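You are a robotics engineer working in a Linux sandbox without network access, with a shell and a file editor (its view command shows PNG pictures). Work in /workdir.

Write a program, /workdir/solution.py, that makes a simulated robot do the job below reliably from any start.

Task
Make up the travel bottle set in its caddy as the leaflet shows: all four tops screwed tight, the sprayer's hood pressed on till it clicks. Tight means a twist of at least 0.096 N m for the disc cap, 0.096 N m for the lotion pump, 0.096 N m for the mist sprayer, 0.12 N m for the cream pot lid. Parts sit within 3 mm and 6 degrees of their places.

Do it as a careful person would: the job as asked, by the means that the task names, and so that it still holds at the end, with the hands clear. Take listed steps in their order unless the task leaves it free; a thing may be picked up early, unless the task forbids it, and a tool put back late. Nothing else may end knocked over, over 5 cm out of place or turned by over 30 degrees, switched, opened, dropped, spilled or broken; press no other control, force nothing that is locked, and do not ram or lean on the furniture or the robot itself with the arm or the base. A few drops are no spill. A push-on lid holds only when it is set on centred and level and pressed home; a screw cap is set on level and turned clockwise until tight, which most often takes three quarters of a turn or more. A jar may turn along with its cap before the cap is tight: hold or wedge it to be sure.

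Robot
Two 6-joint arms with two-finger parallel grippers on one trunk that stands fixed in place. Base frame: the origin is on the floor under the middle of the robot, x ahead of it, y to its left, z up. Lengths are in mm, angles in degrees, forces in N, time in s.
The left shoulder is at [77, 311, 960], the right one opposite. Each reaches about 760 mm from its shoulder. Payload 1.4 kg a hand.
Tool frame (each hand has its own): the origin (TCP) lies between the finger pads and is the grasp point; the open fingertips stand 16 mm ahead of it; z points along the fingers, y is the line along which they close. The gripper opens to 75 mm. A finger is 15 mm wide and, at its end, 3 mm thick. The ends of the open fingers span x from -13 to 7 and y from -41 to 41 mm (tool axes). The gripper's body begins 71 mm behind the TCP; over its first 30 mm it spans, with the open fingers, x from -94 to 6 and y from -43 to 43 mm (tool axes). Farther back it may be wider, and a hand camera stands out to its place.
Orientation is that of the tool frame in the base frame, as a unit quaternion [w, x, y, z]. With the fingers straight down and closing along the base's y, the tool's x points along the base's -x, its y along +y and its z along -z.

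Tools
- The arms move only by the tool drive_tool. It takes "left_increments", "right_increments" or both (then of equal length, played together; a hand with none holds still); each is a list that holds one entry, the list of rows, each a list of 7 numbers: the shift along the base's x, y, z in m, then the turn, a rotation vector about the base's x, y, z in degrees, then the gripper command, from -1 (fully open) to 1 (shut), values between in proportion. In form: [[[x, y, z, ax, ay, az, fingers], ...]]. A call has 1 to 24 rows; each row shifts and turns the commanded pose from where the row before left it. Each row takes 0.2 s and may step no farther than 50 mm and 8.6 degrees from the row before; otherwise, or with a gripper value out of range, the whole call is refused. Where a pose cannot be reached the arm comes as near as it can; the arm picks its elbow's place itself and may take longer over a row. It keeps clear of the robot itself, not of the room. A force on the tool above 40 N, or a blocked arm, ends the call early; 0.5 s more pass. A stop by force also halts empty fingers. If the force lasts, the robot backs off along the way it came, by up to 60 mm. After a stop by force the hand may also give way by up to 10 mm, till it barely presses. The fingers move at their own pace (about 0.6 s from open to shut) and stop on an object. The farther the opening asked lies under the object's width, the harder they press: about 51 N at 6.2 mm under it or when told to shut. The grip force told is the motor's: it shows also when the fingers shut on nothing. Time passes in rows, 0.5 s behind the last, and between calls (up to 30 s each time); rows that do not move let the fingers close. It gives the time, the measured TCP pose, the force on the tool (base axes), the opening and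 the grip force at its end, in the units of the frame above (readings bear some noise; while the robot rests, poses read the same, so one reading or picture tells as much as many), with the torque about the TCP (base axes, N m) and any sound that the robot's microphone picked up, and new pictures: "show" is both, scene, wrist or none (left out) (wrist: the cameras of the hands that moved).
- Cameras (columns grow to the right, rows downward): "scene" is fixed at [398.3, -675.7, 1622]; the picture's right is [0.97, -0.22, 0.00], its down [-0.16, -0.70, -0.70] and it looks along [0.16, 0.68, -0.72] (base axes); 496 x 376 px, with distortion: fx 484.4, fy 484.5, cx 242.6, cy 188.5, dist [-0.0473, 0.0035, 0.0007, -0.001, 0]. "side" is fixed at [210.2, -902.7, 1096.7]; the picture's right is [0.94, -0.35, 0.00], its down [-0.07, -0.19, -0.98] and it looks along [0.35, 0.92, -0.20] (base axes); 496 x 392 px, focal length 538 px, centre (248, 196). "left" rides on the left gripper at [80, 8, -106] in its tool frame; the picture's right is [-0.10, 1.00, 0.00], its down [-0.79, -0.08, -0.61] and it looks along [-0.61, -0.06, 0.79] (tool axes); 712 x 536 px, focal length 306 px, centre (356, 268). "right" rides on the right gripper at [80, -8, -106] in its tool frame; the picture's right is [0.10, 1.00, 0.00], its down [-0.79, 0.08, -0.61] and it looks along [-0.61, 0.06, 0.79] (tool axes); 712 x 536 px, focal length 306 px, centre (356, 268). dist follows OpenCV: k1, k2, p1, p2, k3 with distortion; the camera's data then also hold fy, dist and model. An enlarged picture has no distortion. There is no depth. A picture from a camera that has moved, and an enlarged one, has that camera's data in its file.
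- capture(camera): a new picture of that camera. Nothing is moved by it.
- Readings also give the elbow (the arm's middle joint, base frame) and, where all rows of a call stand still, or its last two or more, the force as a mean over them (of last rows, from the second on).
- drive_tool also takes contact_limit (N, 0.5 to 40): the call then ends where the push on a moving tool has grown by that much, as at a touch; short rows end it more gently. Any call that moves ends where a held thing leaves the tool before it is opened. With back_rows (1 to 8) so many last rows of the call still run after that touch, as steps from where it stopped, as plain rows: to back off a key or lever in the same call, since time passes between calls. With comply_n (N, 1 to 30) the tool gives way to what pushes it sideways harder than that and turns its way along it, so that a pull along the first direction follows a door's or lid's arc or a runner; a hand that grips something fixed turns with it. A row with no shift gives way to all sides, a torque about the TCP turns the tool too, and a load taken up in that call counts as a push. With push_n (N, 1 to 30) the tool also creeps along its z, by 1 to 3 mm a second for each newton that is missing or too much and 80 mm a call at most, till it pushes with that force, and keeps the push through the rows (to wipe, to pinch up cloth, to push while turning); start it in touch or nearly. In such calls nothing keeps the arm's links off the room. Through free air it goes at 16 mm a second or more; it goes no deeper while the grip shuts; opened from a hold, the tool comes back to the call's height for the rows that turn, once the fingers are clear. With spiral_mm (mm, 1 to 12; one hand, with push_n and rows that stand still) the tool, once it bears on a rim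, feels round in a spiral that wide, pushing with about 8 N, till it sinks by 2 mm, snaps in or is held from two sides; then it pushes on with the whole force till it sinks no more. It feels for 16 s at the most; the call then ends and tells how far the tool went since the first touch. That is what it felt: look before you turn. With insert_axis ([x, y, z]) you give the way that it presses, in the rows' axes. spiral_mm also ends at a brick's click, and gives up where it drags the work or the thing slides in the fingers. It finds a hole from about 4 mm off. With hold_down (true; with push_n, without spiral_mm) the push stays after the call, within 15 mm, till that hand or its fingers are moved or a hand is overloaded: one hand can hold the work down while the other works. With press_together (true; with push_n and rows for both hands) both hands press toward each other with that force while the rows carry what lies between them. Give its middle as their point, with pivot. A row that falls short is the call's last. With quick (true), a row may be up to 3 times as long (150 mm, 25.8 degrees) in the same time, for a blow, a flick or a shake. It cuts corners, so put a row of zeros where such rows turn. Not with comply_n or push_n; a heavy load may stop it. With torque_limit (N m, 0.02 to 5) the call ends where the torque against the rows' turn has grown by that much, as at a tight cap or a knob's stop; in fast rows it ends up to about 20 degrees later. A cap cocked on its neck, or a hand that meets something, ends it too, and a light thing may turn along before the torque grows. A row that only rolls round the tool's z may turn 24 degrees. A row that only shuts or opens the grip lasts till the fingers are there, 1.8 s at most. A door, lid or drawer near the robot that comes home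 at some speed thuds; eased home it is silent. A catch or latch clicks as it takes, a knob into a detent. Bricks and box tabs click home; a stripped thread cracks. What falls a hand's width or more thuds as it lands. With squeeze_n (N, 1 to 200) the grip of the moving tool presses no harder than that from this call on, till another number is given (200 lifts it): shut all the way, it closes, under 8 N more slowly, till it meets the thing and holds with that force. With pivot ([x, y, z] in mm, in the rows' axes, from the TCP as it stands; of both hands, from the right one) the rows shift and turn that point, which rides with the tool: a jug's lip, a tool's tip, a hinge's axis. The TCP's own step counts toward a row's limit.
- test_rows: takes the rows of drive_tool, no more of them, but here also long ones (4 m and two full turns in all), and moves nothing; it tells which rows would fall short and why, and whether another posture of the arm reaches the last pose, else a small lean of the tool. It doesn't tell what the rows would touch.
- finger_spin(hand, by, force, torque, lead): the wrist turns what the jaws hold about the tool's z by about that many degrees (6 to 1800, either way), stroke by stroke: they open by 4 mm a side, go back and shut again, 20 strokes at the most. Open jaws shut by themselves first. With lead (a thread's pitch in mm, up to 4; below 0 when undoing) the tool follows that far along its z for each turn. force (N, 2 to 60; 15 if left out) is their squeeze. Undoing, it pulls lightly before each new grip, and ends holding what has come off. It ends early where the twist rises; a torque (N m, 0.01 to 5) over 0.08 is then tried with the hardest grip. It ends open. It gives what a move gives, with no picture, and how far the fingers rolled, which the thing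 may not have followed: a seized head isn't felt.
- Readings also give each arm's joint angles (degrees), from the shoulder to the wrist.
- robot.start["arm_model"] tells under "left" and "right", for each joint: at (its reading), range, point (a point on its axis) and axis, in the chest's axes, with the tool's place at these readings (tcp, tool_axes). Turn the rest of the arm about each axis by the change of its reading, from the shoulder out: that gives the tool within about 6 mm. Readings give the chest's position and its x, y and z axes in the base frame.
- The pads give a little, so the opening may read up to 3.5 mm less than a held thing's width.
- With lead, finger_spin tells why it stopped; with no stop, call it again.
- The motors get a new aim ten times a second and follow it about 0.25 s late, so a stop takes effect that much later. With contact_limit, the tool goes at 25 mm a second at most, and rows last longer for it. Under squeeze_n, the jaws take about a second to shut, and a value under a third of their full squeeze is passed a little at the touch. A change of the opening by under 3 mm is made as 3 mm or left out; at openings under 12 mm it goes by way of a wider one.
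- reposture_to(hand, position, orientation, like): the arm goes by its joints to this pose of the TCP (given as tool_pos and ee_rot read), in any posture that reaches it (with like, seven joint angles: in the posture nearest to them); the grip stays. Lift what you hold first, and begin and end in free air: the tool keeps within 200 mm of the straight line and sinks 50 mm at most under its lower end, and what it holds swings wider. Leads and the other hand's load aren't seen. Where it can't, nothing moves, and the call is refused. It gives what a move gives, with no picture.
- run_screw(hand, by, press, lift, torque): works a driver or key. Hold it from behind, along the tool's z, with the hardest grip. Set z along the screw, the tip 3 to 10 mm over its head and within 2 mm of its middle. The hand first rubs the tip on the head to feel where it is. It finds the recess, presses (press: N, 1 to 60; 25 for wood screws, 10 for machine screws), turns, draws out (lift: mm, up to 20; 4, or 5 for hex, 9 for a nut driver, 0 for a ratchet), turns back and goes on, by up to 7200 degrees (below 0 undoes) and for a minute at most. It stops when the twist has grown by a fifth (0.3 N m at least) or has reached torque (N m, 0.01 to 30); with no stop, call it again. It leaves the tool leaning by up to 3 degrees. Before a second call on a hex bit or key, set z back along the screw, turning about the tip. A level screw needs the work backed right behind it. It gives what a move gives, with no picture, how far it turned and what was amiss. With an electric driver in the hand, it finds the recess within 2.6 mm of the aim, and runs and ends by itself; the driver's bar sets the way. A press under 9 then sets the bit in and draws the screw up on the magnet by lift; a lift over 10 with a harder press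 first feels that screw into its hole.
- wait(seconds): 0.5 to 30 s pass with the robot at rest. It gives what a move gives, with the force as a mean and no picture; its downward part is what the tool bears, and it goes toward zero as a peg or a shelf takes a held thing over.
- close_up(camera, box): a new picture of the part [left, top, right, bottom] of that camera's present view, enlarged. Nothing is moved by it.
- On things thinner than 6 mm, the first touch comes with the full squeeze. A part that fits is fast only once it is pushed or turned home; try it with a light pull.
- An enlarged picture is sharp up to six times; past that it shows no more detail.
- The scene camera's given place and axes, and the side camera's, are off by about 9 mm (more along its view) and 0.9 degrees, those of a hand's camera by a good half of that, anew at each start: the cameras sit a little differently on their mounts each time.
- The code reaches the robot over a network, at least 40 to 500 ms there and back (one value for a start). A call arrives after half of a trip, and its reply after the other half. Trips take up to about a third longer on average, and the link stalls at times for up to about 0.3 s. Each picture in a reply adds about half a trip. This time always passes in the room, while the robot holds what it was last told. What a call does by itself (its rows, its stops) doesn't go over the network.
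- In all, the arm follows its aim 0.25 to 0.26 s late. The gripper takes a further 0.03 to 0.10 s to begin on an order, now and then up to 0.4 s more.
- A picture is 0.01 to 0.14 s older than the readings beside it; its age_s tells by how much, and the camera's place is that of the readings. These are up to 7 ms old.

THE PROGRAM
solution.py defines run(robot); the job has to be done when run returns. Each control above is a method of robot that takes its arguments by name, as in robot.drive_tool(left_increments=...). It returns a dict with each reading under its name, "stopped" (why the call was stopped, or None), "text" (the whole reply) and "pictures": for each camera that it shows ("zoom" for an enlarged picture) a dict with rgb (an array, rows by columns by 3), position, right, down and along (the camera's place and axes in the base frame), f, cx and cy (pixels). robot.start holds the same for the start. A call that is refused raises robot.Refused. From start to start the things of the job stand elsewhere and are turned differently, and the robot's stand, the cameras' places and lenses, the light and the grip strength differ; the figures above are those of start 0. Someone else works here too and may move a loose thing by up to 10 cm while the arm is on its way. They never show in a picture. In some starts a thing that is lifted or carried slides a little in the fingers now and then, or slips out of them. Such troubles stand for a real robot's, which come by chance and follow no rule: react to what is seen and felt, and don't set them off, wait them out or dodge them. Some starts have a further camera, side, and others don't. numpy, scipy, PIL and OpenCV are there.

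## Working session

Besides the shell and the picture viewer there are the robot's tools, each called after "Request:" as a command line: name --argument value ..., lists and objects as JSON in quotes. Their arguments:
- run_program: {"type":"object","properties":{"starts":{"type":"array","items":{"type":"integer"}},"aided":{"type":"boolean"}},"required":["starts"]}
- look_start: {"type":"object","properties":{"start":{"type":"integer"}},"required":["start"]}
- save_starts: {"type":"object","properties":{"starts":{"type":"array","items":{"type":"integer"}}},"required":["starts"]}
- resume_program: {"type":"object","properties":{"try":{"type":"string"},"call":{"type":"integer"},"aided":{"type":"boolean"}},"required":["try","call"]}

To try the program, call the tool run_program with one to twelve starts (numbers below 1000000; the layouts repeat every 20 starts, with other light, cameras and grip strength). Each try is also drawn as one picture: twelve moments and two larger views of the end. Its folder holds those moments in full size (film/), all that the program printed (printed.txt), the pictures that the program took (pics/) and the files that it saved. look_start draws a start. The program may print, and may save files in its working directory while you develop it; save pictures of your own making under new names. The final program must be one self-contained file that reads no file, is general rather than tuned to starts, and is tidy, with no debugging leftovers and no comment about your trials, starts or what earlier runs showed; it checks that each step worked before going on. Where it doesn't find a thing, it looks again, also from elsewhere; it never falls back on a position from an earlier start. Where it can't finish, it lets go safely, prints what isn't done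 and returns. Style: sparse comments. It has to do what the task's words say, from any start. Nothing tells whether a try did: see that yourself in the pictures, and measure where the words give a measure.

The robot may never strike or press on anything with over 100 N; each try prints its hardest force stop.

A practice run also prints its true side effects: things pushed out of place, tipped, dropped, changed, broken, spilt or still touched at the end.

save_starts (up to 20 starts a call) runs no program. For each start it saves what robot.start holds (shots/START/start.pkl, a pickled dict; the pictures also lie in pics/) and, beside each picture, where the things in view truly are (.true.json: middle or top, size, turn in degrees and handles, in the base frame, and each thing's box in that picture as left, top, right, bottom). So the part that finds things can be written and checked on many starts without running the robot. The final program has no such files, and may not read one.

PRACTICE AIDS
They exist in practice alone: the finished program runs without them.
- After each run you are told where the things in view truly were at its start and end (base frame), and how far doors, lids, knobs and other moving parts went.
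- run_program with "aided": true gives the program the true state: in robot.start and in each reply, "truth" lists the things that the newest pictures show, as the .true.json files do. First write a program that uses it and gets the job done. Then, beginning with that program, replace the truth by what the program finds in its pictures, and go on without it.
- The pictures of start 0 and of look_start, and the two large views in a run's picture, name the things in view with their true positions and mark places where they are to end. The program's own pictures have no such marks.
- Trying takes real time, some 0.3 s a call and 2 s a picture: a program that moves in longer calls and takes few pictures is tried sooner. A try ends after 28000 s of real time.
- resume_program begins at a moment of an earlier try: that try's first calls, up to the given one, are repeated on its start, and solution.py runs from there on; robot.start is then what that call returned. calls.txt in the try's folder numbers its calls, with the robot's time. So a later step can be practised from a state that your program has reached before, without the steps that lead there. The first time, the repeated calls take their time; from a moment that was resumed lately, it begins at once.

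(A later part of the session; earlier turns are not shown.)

```bash
cd /workdir; cat src/d_*.py src/e_*.py
```

```text
# ---------------------------------------------------------------- the arms

UPPER_ARM, FOREARM, WRIST_LINK, WRIST_TO_TOOL = 264.0, 252.2, 73.9, np.array([44.6, 0.0, 166.1])
LOWEST = np.array([-140, -50, 36, -82, -80, -112])  # the elbow is kept well bent
HIGHEST = np.array([140, 110, 165, 82, 80, 112])
FRICTION = np.array([0.11, 0.42, 0.16, 0.2, 0.19, 0.17])  # degrees by which a joint trails
BIAS = np.array([12, 12, 12, 2, 2, 2])  # the most by which a free tool rests off its command
STIFFNESS = np.radians([80, 80, 80, 10, 10, 10])  # N m per degree


def hand_turn(heading, tilt):
    """Fingers down, then tilted forward and headed; they close level."""
    return rot(UP * heading) @ rot((0, -tilt, 0)) @ np.diag([-1.0, 1.0, -1.0])


def posture(shoulder, T):
    """Joint angles, joint axes and a point on each, for a pose of the tool."""
    R = T[:3, :3]
    wrist = T[:3, 3] - R @ WRIST_TO_TOOL
    heading = np.arctan2(wrist[1] - shoulder[1], wrist[0] - shoulder[0])
    out = np.array([np.cos(heading), np.sin(heading), 0])
    side = np.array([-out[1], out[0], 0])
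    link = unit(R[:, 2] - R[:, 2] @ side * side)
    knuckle, hinge = wrist - WRIST_LINK * link, shoulder + 20 * out
    r, z = (knuckle - hinge) @ out, (knuckle - hinge)[2]
    bend = np.arccos(np.clip((r * r + z * z - UPPER_ARM ** 2 - FOREARM ** 2) / (2 * UPPER_ARM * FOREARM), -1, 1))
    rise = np.arctan2(z, r) + np.arctan2(FOREARM * np.sin(bend), UPPER_ARM + FOREARM * np.cos(bend))
    elbow = hinge + UPPER_ARM * (np.cos(rise) * out + np.sin(rise) * UP)
    pitch, swing = np.arctan2(link @ out, -link[2]), np.cross(link, side)
    angles = np.degrees([heading, np.pi / 2 - rise, bend, np.pi / 2 + rise - bend - pitch,
                         np.arcsin(R[:, 2] @ side), np.arctan2(R[:, 1] @ swing, -R[:, 0] @ swing)])
    angles += (0, 0, 13.8, -13.8, 0, 0)
    axes = np.array([UP, side, side, side, swing, R[:, 2]])
    return angles, axes, np.array([shoulder, hinge, elbow, knuckle, wrist, wrist])


def bent(T, axes, points, angles):
    for R, point in zip(rot(axes * angles[:, None])[::-1], points[::-1]):
        T = pose(point - R @ point, R) @ T
    return T


def levers(place, axes, points):
    """Takes a force (N) and a torque (N m) at the place to the joints' torques."""
    return np.c_[np.cross(axes, place - points) / 1000, axes]


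class Arm:
    """One arm with its camera. T is where the tool truly is, by a model of how the readings err.

    The model's terms: joint offsets, the base's pose, sag, backlash, the tool's pose, and a rest
    that fades as the arm moves on.
    """

    USUAL = np.r_[np.zeros(12), 0.03, 0.18, 0.31, 0.2, -0.13, -0.08, np.zeros(12)]
    SPREAD = np.r_[0.7, 1.2, 1.5, 3.5, 1.8, 3, 25, 25, 25, 0.6, 0.6, 1.5, 0.04, 0.1, 0.12, 0.4, 0.03, 0.04,
                   2, 1, 2.5, 0.3, 0.3, 0.3, 0.5, 0.5, 0.5, 0.1, 0.1, 0.1]

    def __init__(self, robot, name):
        self.robot, self.name, self.sign = robot, name, 1 if name == 'left' else -1
        self.shoulder = np.array(robot.start['chest position']) + (60, 300 * self.sign, 0)
        self.terms, self.terms_cov = self.USUAL.copy(), np.diag(self.SPREAD ** 2)
        self.play, self.reading, self.held, self.heard = np.zeros(6), None, None, ''
        self.white = WHITE
        self.note(robot.start)
        self.mount = self.given_mount = inv(self.reading) @ Picture(robot.start['pictures'][name]).given
        self.grip, self.command = self.opening, self.reading
        self.lead, self.bias, self.adrift = np.zeros(6), np.zeros(6), 0

    @property
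    def camera(self):
        return self.T @ self.mount

    def solids(self):
        return [(self.T, solid) for solid in hand_solids(round(self.opening))]

    def points(self, opening=None):
        return hand_points(round(self.opening if opening is None else opening), tuple(self.mount[:3, 3].round()))

    def model(self, reading, play):
        """The true pose for a reading, and its slope in the model's terms."""
        _, axes, points = posture(self.shoulder, reading)
        place, x = reading[:3, 3], self.terms
        weights = [((points[1] + points[2]) / 2, 1.0), ((points[2] + points[3]) / 2, 0.8),
                   ((points[3] + points[4]) / 2, 0.4), (0.55 * points[4] + 0.45 * place, 1.0)]
        load = np.array([sum(np.cross(at - points[j], -0.00981 * mass * UP) @ axes[j] for at, mass in weights[j - 1:])
                         for j in range(1, 5)])
        offsets = x[:6] + np.r_[0, load * x[12:16], 0] + (play[0] * x[16], 0, 0, 0, play[4] * x[17], 0)
        T = bent(reading @ pose(x[18:21], rot(x[21:24])), axes, points, offsets)
        T = nudged(shifted(turn_about(self.shoulder, x[9:12]) @ T, x[6:9]), x[24:])
        J = np.vstack([np.radians(np.cross(axes, place - points)).T, axes.T])
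        base = np.eye(6)
        base[:3, 3:] = np.radians(np.cross(np.eye(3), place - self.shoulder)).T
        return T, np.c_[J, base, J[:, 1:5] * load, (J * play)[:, [0, 4]], np.kron(np.eye(2), T[:3, :3]), np.eye(6)]

    def reading_for(self, T, play=None, rounds=3):
        reading = nudged(T, gap(self.reading, self.T))
        for _ in range(rounds):
            reading = nudged(reading, gap(T, self.model(reading, self.play if play is None else play)[0]))
        return reading

    def played(self, play, a, b):
        return np.clip(play + (posture(self.shoulder, b)[0] - posture(self.shoulder, a)[0]) / 0.15, -1, 1)

    def room(self, T):
        """Degrees to the nearest joint's limit at this pose; below 0 it is out of reach."""
        angles = posture(self.shoulder, self.reading_for(T, rounds=1))[0]
        return min((angles - LOWEST).min(), (HIGHEST - angles).min())

    def covariance(self):
        return self.slope @ self.terms_cov @ self.slope.T

    def loosen(self, keep, extra=0.0):
        self.terms[24:] *= keep
        self.terms_cov[24:] *= keep
        self.terms_cov[:, 24:] *= keep
        self.terms_cov[24:, 24:] += np.diag(self.SPREAD[24:] ** 2 * (1 - keep ** 2 + extra ** 2))

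    def doubt(self, share):
        """Leaves room for a fault in what has been learnt."""
        self.terms_cov = self.terms_cov + np.diag((share * self.SPREAD) ** 2)

    def learn(self, covariance):
        """Takes T, as a picture has placed it, into the model."""
        seen, before = self.T, self.covariance()
        gain = self.terms_cov @ self.slope.T @ np.linalg.inv(before)
        for _ in range(3):
            self.terms += gain @ gap(seen, self.model(self.reading, self.play)[0])
        self.terms_cov -= gain @ (before - covariance) @ gain.T
        self.terms_cov = (self.terms_cov + self.terms_cov.T) / 2
        self.loosen(1.0, 0.3)
        self.T, self.slope = self.model(self.reading, self.play)

    def note(self, reply):
        w, x, y, z = reply[self.name + '_ee_rot']
        reading = pose(reply[self.name + '_tool_pos'], Rotation.from_quat([x, y, z, w]).as_matrix())
        if self.reading is not None:
            d = gap(reading, self.reading)
            self.play = self.played(self.play, self.reading, reading)
            self.loosen(np.exp(-(norm(d[:3]) + 3 * norm(d[3:])) / 120))
        self.reading, self.opening = reading, reply[self.name + '_opening']
        self.twist, self.heard = reply[self.name + '_ft_torque'][2], str(reply.get('heard') or '')
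        self.T, self.slope = self.model(reading, self.play)

    def picture(self, pause):
        """A picture by the hand's camera, once the arm has come to rest."""
        for _ in range(4):
            if pause:
                self.note(self.robot.wait(seconds=0.7))
            picture = Picture(self.robot.capture(camera=self.name)['pictures'][self.name])
            d = gap(picture.given, self.reading @ self.given_mount)
            self.given_mount = inv(self.reading) @ picture.given
            pause = norm(d[:3]) > 1.2 or norm(d[3:]) > 0.3
            if not pause:
                break
        return picture

    def drive(self, commands, **options):
        fingers = float(np.clip(1 - self.grip / 37.5, -1, 1))
        stops = [self.command] + commands
        commands = [T for a, b in zip(stops, commands) for T in between(a, b, 45, 8)] + commands[-1:] * 2
        for k in range(0, len(commands), 24):
            part = commands[k:k + 24]
            rows = [[*map(float, gap(b, a) / (1000, 1000, 1000, 1, 1, 1)), fingers]
                    for a, b in zip([self.command] + part, part)]
            try:
                reply = self.robot.drive_tool(**{self.name + '_increments': [rows]}, **options)
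            except self.robot.Refused as refusal:
                return str(refusal)
            self.note(reply)
            self.command = part[-1]
            if reply['stopped'] or 'out of reach' in reply['text']:
                self.command, self.lead, self.adrift = self.reading, np.zeros(6), 2
                return reply['stopped'] or 'out of reach'
        return None

    def follow(self, path, push=None):
        """Moves the tool through true poses, exerting a force and torque at each if given."""
        commands, reading, play = [], self.reading, self.play
        for k, T in enumerate(path):
            before = posture(self.shoulder, reading)[0]
            play = self.played(play, reading, self.reading_for(T, play, 1))
            reading = self.reading_for(T, play)
            angles, axes, points = posture(self.shoulder, reading)
            self.lead = np.clip(self.lead + (angles - before) / 0.08, -1, 1)
            offsets = self.lead * FRICTION
            if push is not None:
                offsets = offsets + levers(reading[:3, 3], axes, points) @ push[k] / STIFFNESS
            commands.append(nudged(bent(reading, axes, points, offsets), self.bias))
        return self.drive(commands)

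    def glide(self, path):
        """Moves through free air, which shows how the arm lies off its command or, after a stop, where that is."""
        stopped = self.follow(path)
        if stopped:
            raise Trouble(f'the {self.name} arm was stopped: {stopped}')
        due = bent(self.reading, *posture(self.shoulder, self.reading)[1:], self.lead * FRICTION)
        if self.adrift:
            self.command, self.adrift = nudged(due, self.bias), self.adrift - 1
        else:
            self.bias = np.clip((self.bias + gap(self.command, due)) / 2, -BIAS, BIAS)

    def settle(self, T, shift=0.8, turn=0.6, tries=6):
        for _ in range(tries):
            d = gap(T, self.T)
            if norm(d[:3] * (1, 1, 0.6)) < shift and norm(d[3:]) < turn:
                break
            self.glide(between(self.T, T, 10, 3))

    def fingers(self, opening, squeeze=None):
        self.grip = opening
        self.drive([self.command] * (4 if squeeze else 1), **({'squeeze_n': squeeze} if squeeze else {}))

    def relax(self):
        """Takes the load off what the hand touches."""
        self.follow([self.T])


# ---------------------------------------------------------------- finding things

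FAIR_MATCH = 0.55


class Scene:
    """The robot and what it knows of the things."""

    def __init__(self, robot):
        self.robot = robot
        self.left, self.right = self.arms = Arm(robot, 'left'), Arm(robot, 'right')
        self.things = [
            Thing('board', board_shape(), 180), Thing('caddy', caddy_shape(), 360), Thing('block', block_shape(), 180),
            *(Thing(colour, bottle_shape(colour), 90) for colour in ('green', 'orange', 'blue')),
            Thing('pot', pot_shape(), 90), Thing('disc', disc_shape()),
            Thing('lid', lid_shape()), Thing('hood', hood_shape()),
            Thing('sprayer', sprayer_shape()), Thing('pump', pump_shape(), 360)]
        self.named = {t.name: t for t in self.things}
        self.board, self.caddy, self.block = self.things[:3]
        self.dropped = False

    def look(self, arm, *things):
        """Takes a picture and fits the scene to it. The things named may have shifted a little."""
        for thing in self.things:
            if thing.rest is not None:
                thing.local = thing.rest
        before, doubt = [thing.local for thing in self.things], arm.terms_cov.copy()
        for attempt in range(3):
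            view = View(arm, arm.picture(pause=attempt > 0), self.things)
            expected, astray = arm.T, attempt == 2
            if astray:
                arm.loosen(1.0, 6)
            view.balance()
            spread = np.sqrt(np.diag(arm.covariance()))
            if spread[:3].max() > 1.3 or spread[3:].max() > 0.35:
                view.aim(3 if spread[:3].max() > 10 or astray else 1)
                view.balance()
            covariance = view.fit(expected, things)
            for thing in things:
                if thing.support > 40 and thing.match < 0.7:
                    fitted, least = view.state(), max(thing.match + 0.1, 0.68)
                    view.snap(thing)
                    other = view.fit(expected, things)
                    if thing.match > least:
                        covariance = other
                    else:
                        view.restore(fitted)
            if view.match() >= FAIR_MATCH + 0.1 * astray:
                for thing, local in zip(self.things, before):
                    if thing.match < 0.5:
                        thing.local = local
                arm.learn(covariance)
                return view
            say('      poor look %.2f' % view.match())
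            if not astray:
                ratings = view.state()[1]
            view.restore((expected, [(local, *rating[1:]) for local, rating in zip(before, ratings)]))
        arm.terms_cov = doubt
        return view

    def find_board(self):
        """Finds the grey board on the wooden table in the overhead picture. Gives whether it was found."""
        picture = Picture(self.robot.capture(camera='scene')['pictures']['scene'])
        hue = cv2.GaussianBlur(picture.tones[..., :2], (0, 0), 1.5) - WHITE[:2]
        grey = np.exp(-(hue ** 2).sum(2) / 0.04) - np.exp(-((hue - (0.27, -0.45)) ** 2).sum(2) / 0.08)

        def score(draws, out):
            nudges = np.c_[draws[:, :3], 0 * draws[:, :2], draws[:, 3]]
            total = 0
            for side in (-1, 1):
                pixels = picture.project(picture.given, scatter(rim(side * out, 30), np.zeros(3), nudges))[0]
                total = total - side * (grey[picture.index(pixels)] * picture.inside(pixels)).mean(1) / 2
            return total
        places = grid(range(380, 780, 20), range(-400, 401, 20), range(660, 860, 40), range(-40, 41, 5))
        best = places[np.concatenate([score(part, 20) for part in np.array_split(places, 20)]).argmax()]
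        best = best + seek(lambda d: score(best + d, 12) + score(best + d, 5), (15, 15, 25, 3))[0]
        say('board', best, score(best[None], 10))
        if score(best[None], 10)[0] < 0.35:
            return False
        self.board.put(upright(best[:3], best[3]), None, FIXED)
        return True

    def ground(self, places):
        """The height of the board, or of the table beside it, under the places."""
        on = (np.abs(apply(inv(self.board.T), places)[..., :2]) < BOARD[:2]).all(-1)
        return self.board.place[2] - BOARD[2] * ~on

    def search(self, views, thing):
        """Searches the views for the thing, standing anywhere or, after a drop, lying. Gives whether it was found."""
        if thing.name in TUBED:
            places = apply(self.block.T, grid((0,), range(-60, 61, 2), (BLOCK_HEIGHT,)))
        else:
            step = 10 if thing in (self.caddy, self.block) else 6
            places = apply(self.board.T, grid(range(-190, 191, step), range(-330, 331, step), (0,)))
            places[:, 2] = self.ground(places)
        for other in self.things[3:]:
            if other is not thing and other.known:
                places = places[np.linalg.norm(places - other.place, axis=1) > 20]
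        reach = {'caddy': 60, 'block': 60, 'pump': 0}.get(thing.name, thing.period / 2)
        yaws = yaw_of(self.board.T) + (np.arange(-reach, reach, 10 if reach == 60 else 30) if reach else np.zeros(1))
        rests, rates = [upright((0, 0, 0), yaw) for yaw in yaws], [view.evidence(thing, 200) for view in views]

        def gains(rest):
            turns = np.tile(rest[:3, :3], (len(places), 1, 1))
            return sum(rate(places + rest[:3, 3], turns)[0] for rate in rates)
        fallen = self.dropped and thing in self.things[3:] and thing.name not in TUBED
        if fallen:
            sides = [upright((0, 0, 0), yaw) @ thing.shape.tipped((0, 90, 0)) for yaw in range(0, 360, 30)]
            places = places[np.argsort(-np.max([gains(rest) for rest in rests[:1] + sides[:6:2]], 0))[:200]]
            rests += sides + [rest @ thing.shape.tipped((0, 180, 0)) for rest in rests]
        finds = [(gain.max(), shifted(rest, places[gain.argmax()])) for rest, gain in zip(rests, map(gains, rests))]
        most, T = max(finds, key=first)
        say('   search', thing.name, '%.2f' % most, apply(inv(self.board.T), T[:3, 3]) + (575, 25, 0))
        if most < 0.4:
            return False
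        thing.put(T, *((self.block, STANDING, TUBE) if thing.name in TUBED else ()))
        if fallen:
            finds = [best_near(views, thing, T, 2) for gain, T in finds if gain > 0.7 * most]
            say('   rests', *['%.0f/%.0f:%.2f' % (lean_of(T), heading_of(T), s) for s, T in sorted(finds, key=first)[::-1]])
            thing.move(max(finds, key=first)[1])
        else:
            views[np.argmax([rate(T[None, :3, 3], T[None, :3, :3])[0][0] for rate in rates])].snap(thing, 2.5)
        return True

    def find_nozzle(self, views, reach=180):
        """Turns the pump about its axis to where it suits the views best."""
        pump = self.named['pump']
        T, rates, scores = pump.T, [view.evidence(pump, 2000) for view in views], []
        for yaw in range(-reach, reach, 6):
            pump.move(T @ upright((0, 0, 0), yaw))
            score = sum(rate(pump.place[None], pump.T[None, :3, :3])[0, 0] for rate in rates) - abs(yaw) / reach / 10
            for view in views:
                P, tangents, _, _ = view.edges([pump])
                if len(P):
                    score += view.edge_merit(P, tangents, pump.place)(np.zeros((1, 6)))[0] * len(P) / 20
            scores.append((score, pump.T))
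        pump.move(max(scores, key=first)[1])

    def find_mount(self, arm):
        """Finds where the camera sits on the hand, from the outline of the fingers. Gives whether they were seen."""
        eye = Eye(arm.name, arm.mount, 6, 0.35)
        for opening in (75, 0):
            arm.fingers(opening)
            picture, expected = Picture(self.robot.capture(camera=arm.name)['pictures'][arm.name]), eye.T
            if opening:
                P = grid((6,), range(-75, 76, 2), range(-45, 40, 2))
                hand = [(np.eye(4), solid) for solid in hand_solids(opening)]
                inside, near = (hidden(eye.T[:3, 3], P, hand, margin) for margin in (-0.1, -9))
                P, sides = P[near], np.where(inside[near], 1 / inside.sum(), -1 / (near & ~inside).sum())
                dark = -np.clip(picture.tones[..., 2], 3.9, 4.6)

                def score(shifts):
                    return dark[picture.index(picture.project(eye.T, P - shifts[:, None])[0])] @ sides
                eye.T = shifted(eye.T, seek(score, (7, 7, 7))[0])
            fingers = Thing('fingers', finger_shape(opening))
            fingers.put(np.eye(4), None, FIXED)
            eye.learn(View(eye, picture, [fingers]).fit(expected, [fingers], (7, 5, 4, 3, 2, 2)))
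            say('fingers', arm.name, opening, '%.2f' % fingers.match, eye.T[:3, 3])
            if fingers.match < 0.7:
                return False
        arm.mount = eye.T
        return True
```

```bash
cd /workdir; cat src/f_*.py src/h_*.py
```

```text
# ---------------------------------------------------------------- moving among the things

PAD_CORNER = np.array([6.7, 0.0, 16.0])
# Where a hand looks at the board from: x, y, z, heading and tilt.
LOOKOUTS = (((-165, 130, 230, -20, 12), (-60, 150, 200, -20, 18), (-130, 60, 190, 5, 30)),
            ((-190, 20, 220, 0, 20), (-110, 240, 200, -45, 25), (-20, 70, 200, -15, 40)))


def grip_pose(place, heading, tilt, height, past):
    """The tool's pose with the pads' lowest corner so high over a place, and so far past it."""
    R = hand_turn(heading, tilt)
    return pose(place + height * UP + past * rot(UP * heading)[:, 0] - R @ PAD_CORNER, R)


def ahead(T):
    """The level direction in which a hand points."""
    return rot(UP * heading_of(T))[:, 0]


def inward(arm, T):
    """The level direction from a pose to the arm's shoulder."""
    return unit((arm.shoulder - T[:3, 3]) * (1, 1, 0))


def drawn_back(arm, T, distances):
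    """The pose, then the pose drawn back along the hand and toward the shoulder by each distance."""
    return [T] + [shifted(T, far * way) for far in distances for way in (-ahead(T), inward(arm, T))]


class Mover(Scene):

    def extent(self, arm, T, opening=None, load=True):
        """Points all over the hand, and over what it holds, at a pose."""
        P = arm.points(opening)
        if arm.held and load:
            tube = grid((0,), (0,), range(-int(TUBE) * (arm.held.name in TUBED), 1, 6))
            P = np.vstack([P, apply(arm.held.local, np.vstack([arm.held.shape.spots, arm.held.shape.corners, tube]))])
        return apply(T, P)

    def clearance(self, arm, T, opening=None, load=True):
        """The least gap between the hand, with what it holds, and anything else."""
        P = self.extent(arm, T, opening, load)
        least = min(40.0, P[:, 2].min() - self.board.place[2] + BOARD[2])
        for thing in self.things:
            if thing.known and arm not in thing.line():
                Q = apply(inv(thing.T), P)
                Q = Q[((Q > thing.shape.corners.min(0) - least) & (Q < thing.shape.corners.max(0) + least)).all(1)]
                if len(Q):
                    least = min([least] + [solid.distance(Q).min() for solid in thing.shape.solids])
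        return least

    def ease(self, arm, poses, opening):
        """How comfortably the hand, without its load, takes these poses; below 0 it cannot."""
        ease = 10.0
        for T in poses:
            ease = min(ease, arm.room(T) - 3)
            if ease >= 0:
                ease = min(ease, 3 * (self.clearance(arm, T, opening, load=False) - 2))
            if ease < 0:
                break
        return ease

    def access(self, arm, T, opening):
        """How comfortably the open hand gets to a pose and away, and the pose that it comes from."""
        ease, back = self.ease(arm, [T], opening), -ahead(T)
        shifts = -55 * T[:3, 2], 45 * UP + 20 * back, 55 * back + 15 * UP, 55 * UP, 50 * UP + 15 * inward(arm, T)
        best = (-99, shifted(T, shifts[0]))
        for k, shift in enumerate(shifts):
            if ease - k / 2 > best[0]:
                way = self.ease(arm, between(T, shifted(T, shift), 12), opening)
                best = max(best, (min(ease, way) - k / 2, shifted(T, shift)), key=first)
        return best

    def raised(self, arm, T, height):
        """The pose moved up, and back as far as the reach asks, till hand and load are so high over the board."""
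        lift = max(0.0, self.board.place[2] + height - self.extent(arm, T)[:, 2].min())
        return max(drawn_back(arm, shifted(T, lift * UP), range(20, 161, 20)), key=lambda P: min(arm.room(P), 3))

    def route(self, arm, goal, straight):
        """A short clear way to the goal: straight if that is allowed, or up, across and down."""
        stops, top = [arm.T, goal], max(arm.T[2, 3], goal[2, 3])
        ends = [(T[:3, 3], self.clearance(arm, T) - 1.5, arm.room(T) - 1) for T in stops]
        ways = [(0, (0, 1))] * straight
        for lift in (0, 15, 30, 50, 75, 100, 130):
            k = len(stops)
            for T in stops[:2]:
                stops += drawn_back(arm, shifted(T, (top + lift - T[2, 3]) * UP), (40, 90, 150))
            ways += [(1 + lift + 12 * (i + j), (0, k + i, k + 7 + j, 1)) for i in range(7) for j in range(7)]

        @cache
        def leg(i, j, margin):
            """The steps from stop to stop, or None. Near its ends a way may be as cramped as they are."""
            path = between(stops[i], stops[j]) if norm(gap(stops[i], stops[j])) > 1 else []
            for T in path[::-3] + path:
                needs = np.min([(margin, 0)] + [np.add(least, 0.15 * norm(T[:3, 3] - end)) for end, *least in ends], 0)
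                if self.clearance(arm, T) < needs[0] or arm.room(T) < needs[1]:
                    return None
            return path
        for margin, (_, way) in product((14, 7, 2), sorted(ways)):
            legs = list(zip(way, way[1:]))
            if all(leg(i, j, margin) is not None for i, j in legs[::2] + legs[1::2]):
                return [T for i, j in legs for T in leg(i, j, margin)]
        raise Trouble(f'no clear way for the {arm.name} arm')

    def travel(self, arm, goal, straight=True):
        path = self.route(arm, goal, straight)
        if path:
            arm.glide(path)

    def park(self, arm):
        goal = pose(arm.shoulder + (310, 70 * arm.sign, 20), hand_turn(0, 60))
        if norm(gap(goal, arm.T)) > 40:
            self.travel(arm, goal, straight=False)

    def make_way(self, arm):
        self.park(self.right if arm is self.left else self.left)

    def calibrate(self):
        """Finds each camera's seat on its hand, the board, and what one hand sees on it."""
        stands = ((330, 60, 30, 70), (270, 130, 60, 85), (330, 0, 70, 50))

        def go(arm, x, y, z, tilt):
            arm.glide(between(arm.T, pose(arm.shoulder + (x, y * arm.sign, z), hand_turn(0, tilt)), 30, 6))
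        for arm in self.arms:
            if not any(go(arm, *stand) or self.find_mount(arm) for stand in stands):
                raise Trouble(f"the {arm.name} hand's fingers were not seen")
        for (lookouts, looker), stand in zip(product(LOOKOUTS, self.arms), stands[1:] + stands):
            if self.find_board() and self.find_missing(self.overview(looker, lookouts)) > 0.65:
                return
            for thing in self.things:
                thing.lose()
            for arm in self.arms:
                arm.doubt(1)
                go(arm, *stand)
        raise Trouble('the board was not found')

    def overview(self, arm, lookouts):
        """Views of the whole board by one hand."""
        self.make_way(arm)
        views = []
        for x, y, z, heading, tilt in lookouts:
            place = apply(self.board.T, (x, y * arm.sign, z))
            self.travel(arm, self.raised(arm, pose(place, hand_turn(heading * arm.sign, tilt)), 150), False)
            views.append(self.look(arm).freeze())
        return views

    def review(self, views):
        """Forgets the things that the views do not show where they are taken to be. Gives the match of all edges."""
        totals = {thing: np.zeros(4) for thing in views[0].things[1:]}
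        for view in views:
            view.fit(view.eye.T, totals)
            for thing, total in totals.items():
                shown, share = view.share(thing)
                total += shown, shown * share, thing.support, thing.support * thing.match
        say('   review', *['%s %.2f/%.1f %.2f/%d' % (t.name, v[1] / (v[0] + .01), v[0], v[3] / (v[2] + 1), v[2]) for t, v in totals.items()])
        for thing, (shown, gain, support, hits) in totals.items():
            colour, edges = (gain + 0.1) / (shown + 0.5), (hits + 30) / (support + 50)
            if thing.rest is None:
                gone = edges + colour / 2 < 0.6
            else:
                gone = edges < (0.8 if colour < -0.5 else 0.35)
            if gone and thing.known:
                thing.lose()
        _, _, support, hits = sum(totals.values(), np.zeros(4))
        return hits / (support + 50)

    def find_missing(self, views):
        for thing in self.things[1:]:
            if thing.local is None and (thing.name not in TUBED or self.block.known):
                if self.search(views, thing) and thing.name == 'pump':
                    self.find_nozzle(views)
        return self.review(views)

    def survey(self):
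        """Finds all things that are not where they were last seen."""
        views = []
        for lookouts in LOOKOUTS:
            for arm in sorted(self.arms, key=lambda arm: abs(arm.T[1, 3])):
                views += self.overview(arm, lookouts)
            self.review(views)
            self.find_missing(views)
            missing = [thing.name for thing in self.things if not thing.known]
            if not missing:
                return
        raise Trouble('not found: ' + ', '.join(missing))


# ---------------------------------------------------------------- the job

class Thread(NamedTuple):
    flask: str
    start: float  # the top's height on the flask when it is set on
    depth: float
    tilt: float  # of the hand that turns it
    tight: float  # N m


THREADS = {'disc': Thread('green', 82.8, 6, 50, 0.096), 'pump': Thread('orange', 82.8, 6 + TUBE, 62, 0.096),
           'sprayer': Thread('blue', 82.8, 6 + TUBE, 50, 0.096), 'lid': Thread('pot', 46.8, 4.5, 50, 0.12)}
PITCH, THREAD_LENGTH = 3.0, 6.0
HOOD_SET, HOOD_HOME = 18.4, 17.4  # heights on the sprayer
STEPS = ('green', 'orange', 'blue', 'pot', 'disc', 'pump', 'sprayer', 'hood', 'lid')


class Job(Handler):

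    def __init__(self, robot):
        super().__init__(robot)
        self.holes = {}

    def seat(self, thing):
        """Puts a bottle or the pot into its pocket."""
        y, _, top = POCKETS[thing.name]
        if thing.parent is not self.caddy:
            spot = Spot(self.caddy, np.array([0, y, CADDY_FLOOR]), top - CADDY_FLOOR, 90)
            arm = self.bring(thing, spot)
            self.open(arm, thing)
            thing.seat(self.caddy, upright(spot.offset), SEATED)
            self.withdraw(arm)
            self.watch(arm, self.caddy, thing)

    def swing(self, top):
        """The arm, the tilt and the run of headings that give the longest stroke, down to the thread's end."""
        thread, was, best = THREADS[top.name], top.local, (0, None)
        top.local = upright((thread.start - THREAD_LENGTH) * UP, yaw_of(was))
        for tilt, arm in product(TILTS[:6], self.arms):
            run = []
            for heading in HEADINGS:
                clear = self.ease(arm, [self.hold_pose(top, heading, tilt)], GRIPS[top.name].opening) > 2
                run = run + [heading] if clear else []
                best = max(best, (4 * len(run) - 2 * abs(tilt - thread.tilt), (arm, tilt, run)), key=first)
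        top.local = was
        if best[0] < 8:
            raise Trouble(f'no room to turn the {top.name}')
        return best[1]

    def stroke(self, arm, top, readings):
        """Turns the held top clockwise as far as the hand has room. Gives the angle, and whether it is tight.

        The twist is read against the usual reading of earlier strokes. It climbs steeply at the
        thread's end, and stays level above the least twist where the caddy turns along.
        """
        start, axis, least = arm.T, top.parent.place, THREADS[top.name].tight
        turned, twists, tight = 0, [0, 0], False

        def goal(angle):
            return shifted(turn_about(axis, -angle * UP) @ start, -PITCH * angle / 360 * UP)

        def ease(angle):
            return self.ease(arm, [goal(angle)], GRIPS[top.name].opening)
        cramped = np.clip(ease(0) - 2, -3, 0)
        while not tight and self.grips(arm, top):
            steps = [1.5] if max(twists[-2:]) > 0.06 else [3] if len(twists) < 4 else [3, 6, 9, 12]
            angles = list(takewhile(lambda angle: ease(angle) >= cramped, np.add(turned, steps)))
            if not angles:
                break
            turned, path = angles[-1], [goal(angle) for angle in angles[::-2][::-1]]
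            if arm.follow(path, [downward(2)] * len(path)):
                raise Trouble(f'the {arm.name} arm was stopped while turning the {top.name}')
            twists.append(arm.twist - np.median(readings))
            if twists[-1] < 0.06:
                readings.append(arm.twist)
            lasting = min(twists[-16:]) > 0.06 and np.median(twists[-16:]) > least + 0.02
            tight = lasting or twists[-2] > least + 0.02 and twists[-1] > least + 0.09
        say('   stroke', top.name, turned, np.array(twists[2:]), 'base %.2f' % np.median(readings), arm.opening)
        self.open(arm, top)
        top.seat(top.parent, nudged(top.local, (0, 0, -PITCH * turned / 360, 0, 0, -turned)), THREADED)
        return turned, tight

    @staticmethod
    def circle(arm, top, goal):
        """Swings the open fingers round the top to the goal."""
        angle = heading_of(arm.T) - heading_of(goal)
        arm.glide([turn_about(top.place, a * UP) @ goal for a in np.linspace(angle, 0, 2 + int(abs(angle) / 5))[1:]])

    def gauge(self, arm, top):
        """Looks how the top stands on its thread. Gives its height."""
        view = self.watch(arm, self.caddy, top)
        if top.name == 'pump':
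            self.find_nozzle([view], 54)
        top.rest = upright(top.local[2, 3] * UP, yaw_of(top.local))
        say('   height %.1f' % top.local[2, 3], 'yaw %.0f' % yaw_of(top.local), 'caddy', self.caddy.place, '%.1f' % yaw_of(self.caddy.T))
        return top.local[2, 3]

    def regrip(self, top, arm, tilt, run):
        """Grips the top as early in the swing as a nozzle lets it."""
        def free(heading):
            return min(2.5, self.nozzle_gap(top, self.hold_pose(top, heading, tilt)))
        for _ in range(3):
            roomy = [heading for heading in run[:0:-1] if arm.room(self.hold_pose(top, heading, tilt)) > 7]
            heading = max(roomy or run[:0:-1], key=free)
            self.circle(arm, top, self.hold_pose(top, heading, tilt))
            self.gauge(arm, top)
            if free(heading) > 1:
                return self.close_on(arm, top, heading, tilt, 40)
        raise Trouble(f'no grip on the {top.name}')

    def set_on(self, top):
        """Sets a top on its flask and gives it the first stroke."""
        thread = THREADS[top.name]
        flask = self.named[thread.flask]
        spot = Spot(flask, thread.start * UP, thread.depth)
        facing = spot._replace(step=360)  # the thread has whole turns, so a nozzle ends up as it is set on
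        if top.name == 'pump' and (top.parent in self.arms or self.plan(top, facing)):
            spot = facing
        arm = self.bring(top, spot)
        save_state(self, top.name + '_on')
        top.seat(flask, upright(thread.start * UP, yaw_of(inv(flask.T) @ top.T)), THREADED)
        arm.held, start = None, arm.T
        self.stroke(arm, top, [0.04] * 3)
        self.circle(arm, top, start)
        self.withdraw(arm)
        self.watch(arm, *top.line()[::-1])

    def screw(self, top):
        """Screws a top on, till it is tight and has sunk by the thread's length."""
        thread, readings, total, stops = THREADS[top.name], [0.04] * 3, 0, 0
        if top.parent is not self.named[thread.flask]:
            self.set_on(top)
        arm, tilt, run = self.swing(top)
        say('SWING', arm.name, tilt, run[0], run[-1])
        middle = run[len(run) // 2]
        self.approach(arm, top, middle, tilt)
        while stops < 3 and total < 1100:
            self.regrip(top, arm, tilt, run)
            turned, tight = self.stroke(arm, top, readings)
            total, stops = total + max(turned, 20), (stops + 1) * tight
            if not turned or tight and self.gauge(arm, top) < thread.start - THREAD_LENGTH + 0.6:
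                break
        self.circle(arm, top, self.hold_pose(top, middle, tilt))
        self.withdraw(arm)
        self.watch(arm, *top.line()[::-1])
        say('TIGHT', top.name, stops, total, 'height %.1f' % top.local[2, 3], 'caddy', self.caddy.place, yaw_of(self.caddy.T))
        if not stops or top.local[2, 3] > thread.start - 1.5:
            raise Trouble(f'the {top.name} does not screw down')

    def cover(self, hood):
        """Sets the hood on the sprayer and presses it home."""
        sprayer = self.named['sprayer']
        if hood.parent is not sprayer:
            arm = self.bring(hood, Spot(sprayer, HOOD_SET * UP, 36.2 - HOOD_SET))
            self.open(arm, hood)
            hood.seat(sprayer, upright(HOOD_SET * UP), PERCHED)
            self.withdraw(arm)
            self.watch(arm, self.caddy, hood)
            save_state(self, 'hood_on')
        self.press(hood)

    def press(self, hood):
        """Presses on the middle of the hood with the shut fingertips, harder each time, till it clicks."""
        def goal(height, heading, tilt):
            return grip_pose(hood.place, heading, tilt, hood.shape.corners[:, 2].max() + height, 0)

        def merit(arm, heading, tilt):
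            ease = self.ease(arm, [goal(height, heading, tilt) for height in (4, 20)], 0)
            bearing = np.degrees(np.arctan2(*(hood.place - arm.shoulder)[1::-1]))
            return min(ease, 4) - tilt / 3 - abs(heading - bearing) / 5 - 100 * (ease < 1)
        arm, *stance = best = max(product(self.arms, HEADINGS, range(30, 71, 4)), key=lambda choice: merit(*choice))
        if merit(*best) < -99:
            raise Trouble('the hood is out of reach')
        say('PRESS', arm.name, stance)
        self.make_way(arm)
        arm.fingers(0, 20)
        push = np.r_[0.08 * ahead(goal(0, *stance)) - UP, 0, 0, 0]
        for force in (19, 21, 23):
            self.travel(arm, goal(14, *stance))
            self.watch(arm, self.caddy, hood)
            say('   hood', hood.local[:3, 3], lean_of(hood.T))
            arm.settle(goal(4, *stance))
            reached = self.sink(arm, lambda height: goal(height, *stance))
            say('   touch %.1f' % reached)
            if reached < -3.5:
                raise Trouble('the fingers do not feel the hood')
            touch = goal(reached - 0.5, *stance)
            forces = [*np.linspace(0, force, 10)[1:], *[force] * 4, *np.linspace(force, 0, 6)[1:]]
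            arm.follow([touch] * len(forces), [f * push for f in forces])
            clicked = 'snap' in arm.heard or 'click' in arm.heard
            say('   press', force, gap(arm.T, touch), arm.heard)
            arm.glide(between(arm.T, goal(14, *stance), 8))
            if clicked:
                hood.seat(hood.parent, upright(HOOD_HOME * UP), PERCHED)
                self.withdraw(arm)
                self.watch(arm, self.caddy, hood)
                say('HOOD', hood.local[:3, 3], lean_of(hood.T))
                return
        raise Trouble('the hood does not click')

    def undone(self):
        return [name for name in STEPS if not self.named[name].done]

    def work(self):
        """Does the steps in their order. It looks everything over at the start, after a trouble and at the end."""
        self.calibrate()
        troubles = []
        for _ in range(20):
            try:
                for arm in self.arms:
                    self.retreat(arm)
                self.survey()
                if not self.undone():
                    return
                for name in self.undone():
                    step = self.seat if name in POCKETS else self.screw if name in THREADS else self.cover
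                    step(self.named[name])
                    self.named[name].done = True
                    save_state(self, name)
            except Trouble as trouble:
                say('TROUBLE', self.undone()[:1], trouble)
                troubles.append(self.undone())
                repeats = troubles.count(self.undone())
                if repeats > 5:
                    raise
                for arm in self.arms:
                    arm.doubt(0.1 * repeats)

    def stand_down(self):
        """Sets down whatever a hand holds, and takes the hands away."""
        for arm in self.arms if self.board.known else ():
            try:
                self.retreat(arm)
                if arm.held:
                    self.set_down(arm)
                self.park(arm)
            except Trouble as trouble:
                print(f'The {arm.name} hand is not clear: {trouble}.')


def run(robot):
    job = Job(robot)
    try:
        job.work()
    except (Trouble, robot.Refused) as trouble:
        print(f'Stopped: {trouble}.')
    job.stand_down()
    print('Not done: ' + ', '.join(job.undone()) + '.' if job.undone() else 'The set is made up.')
```

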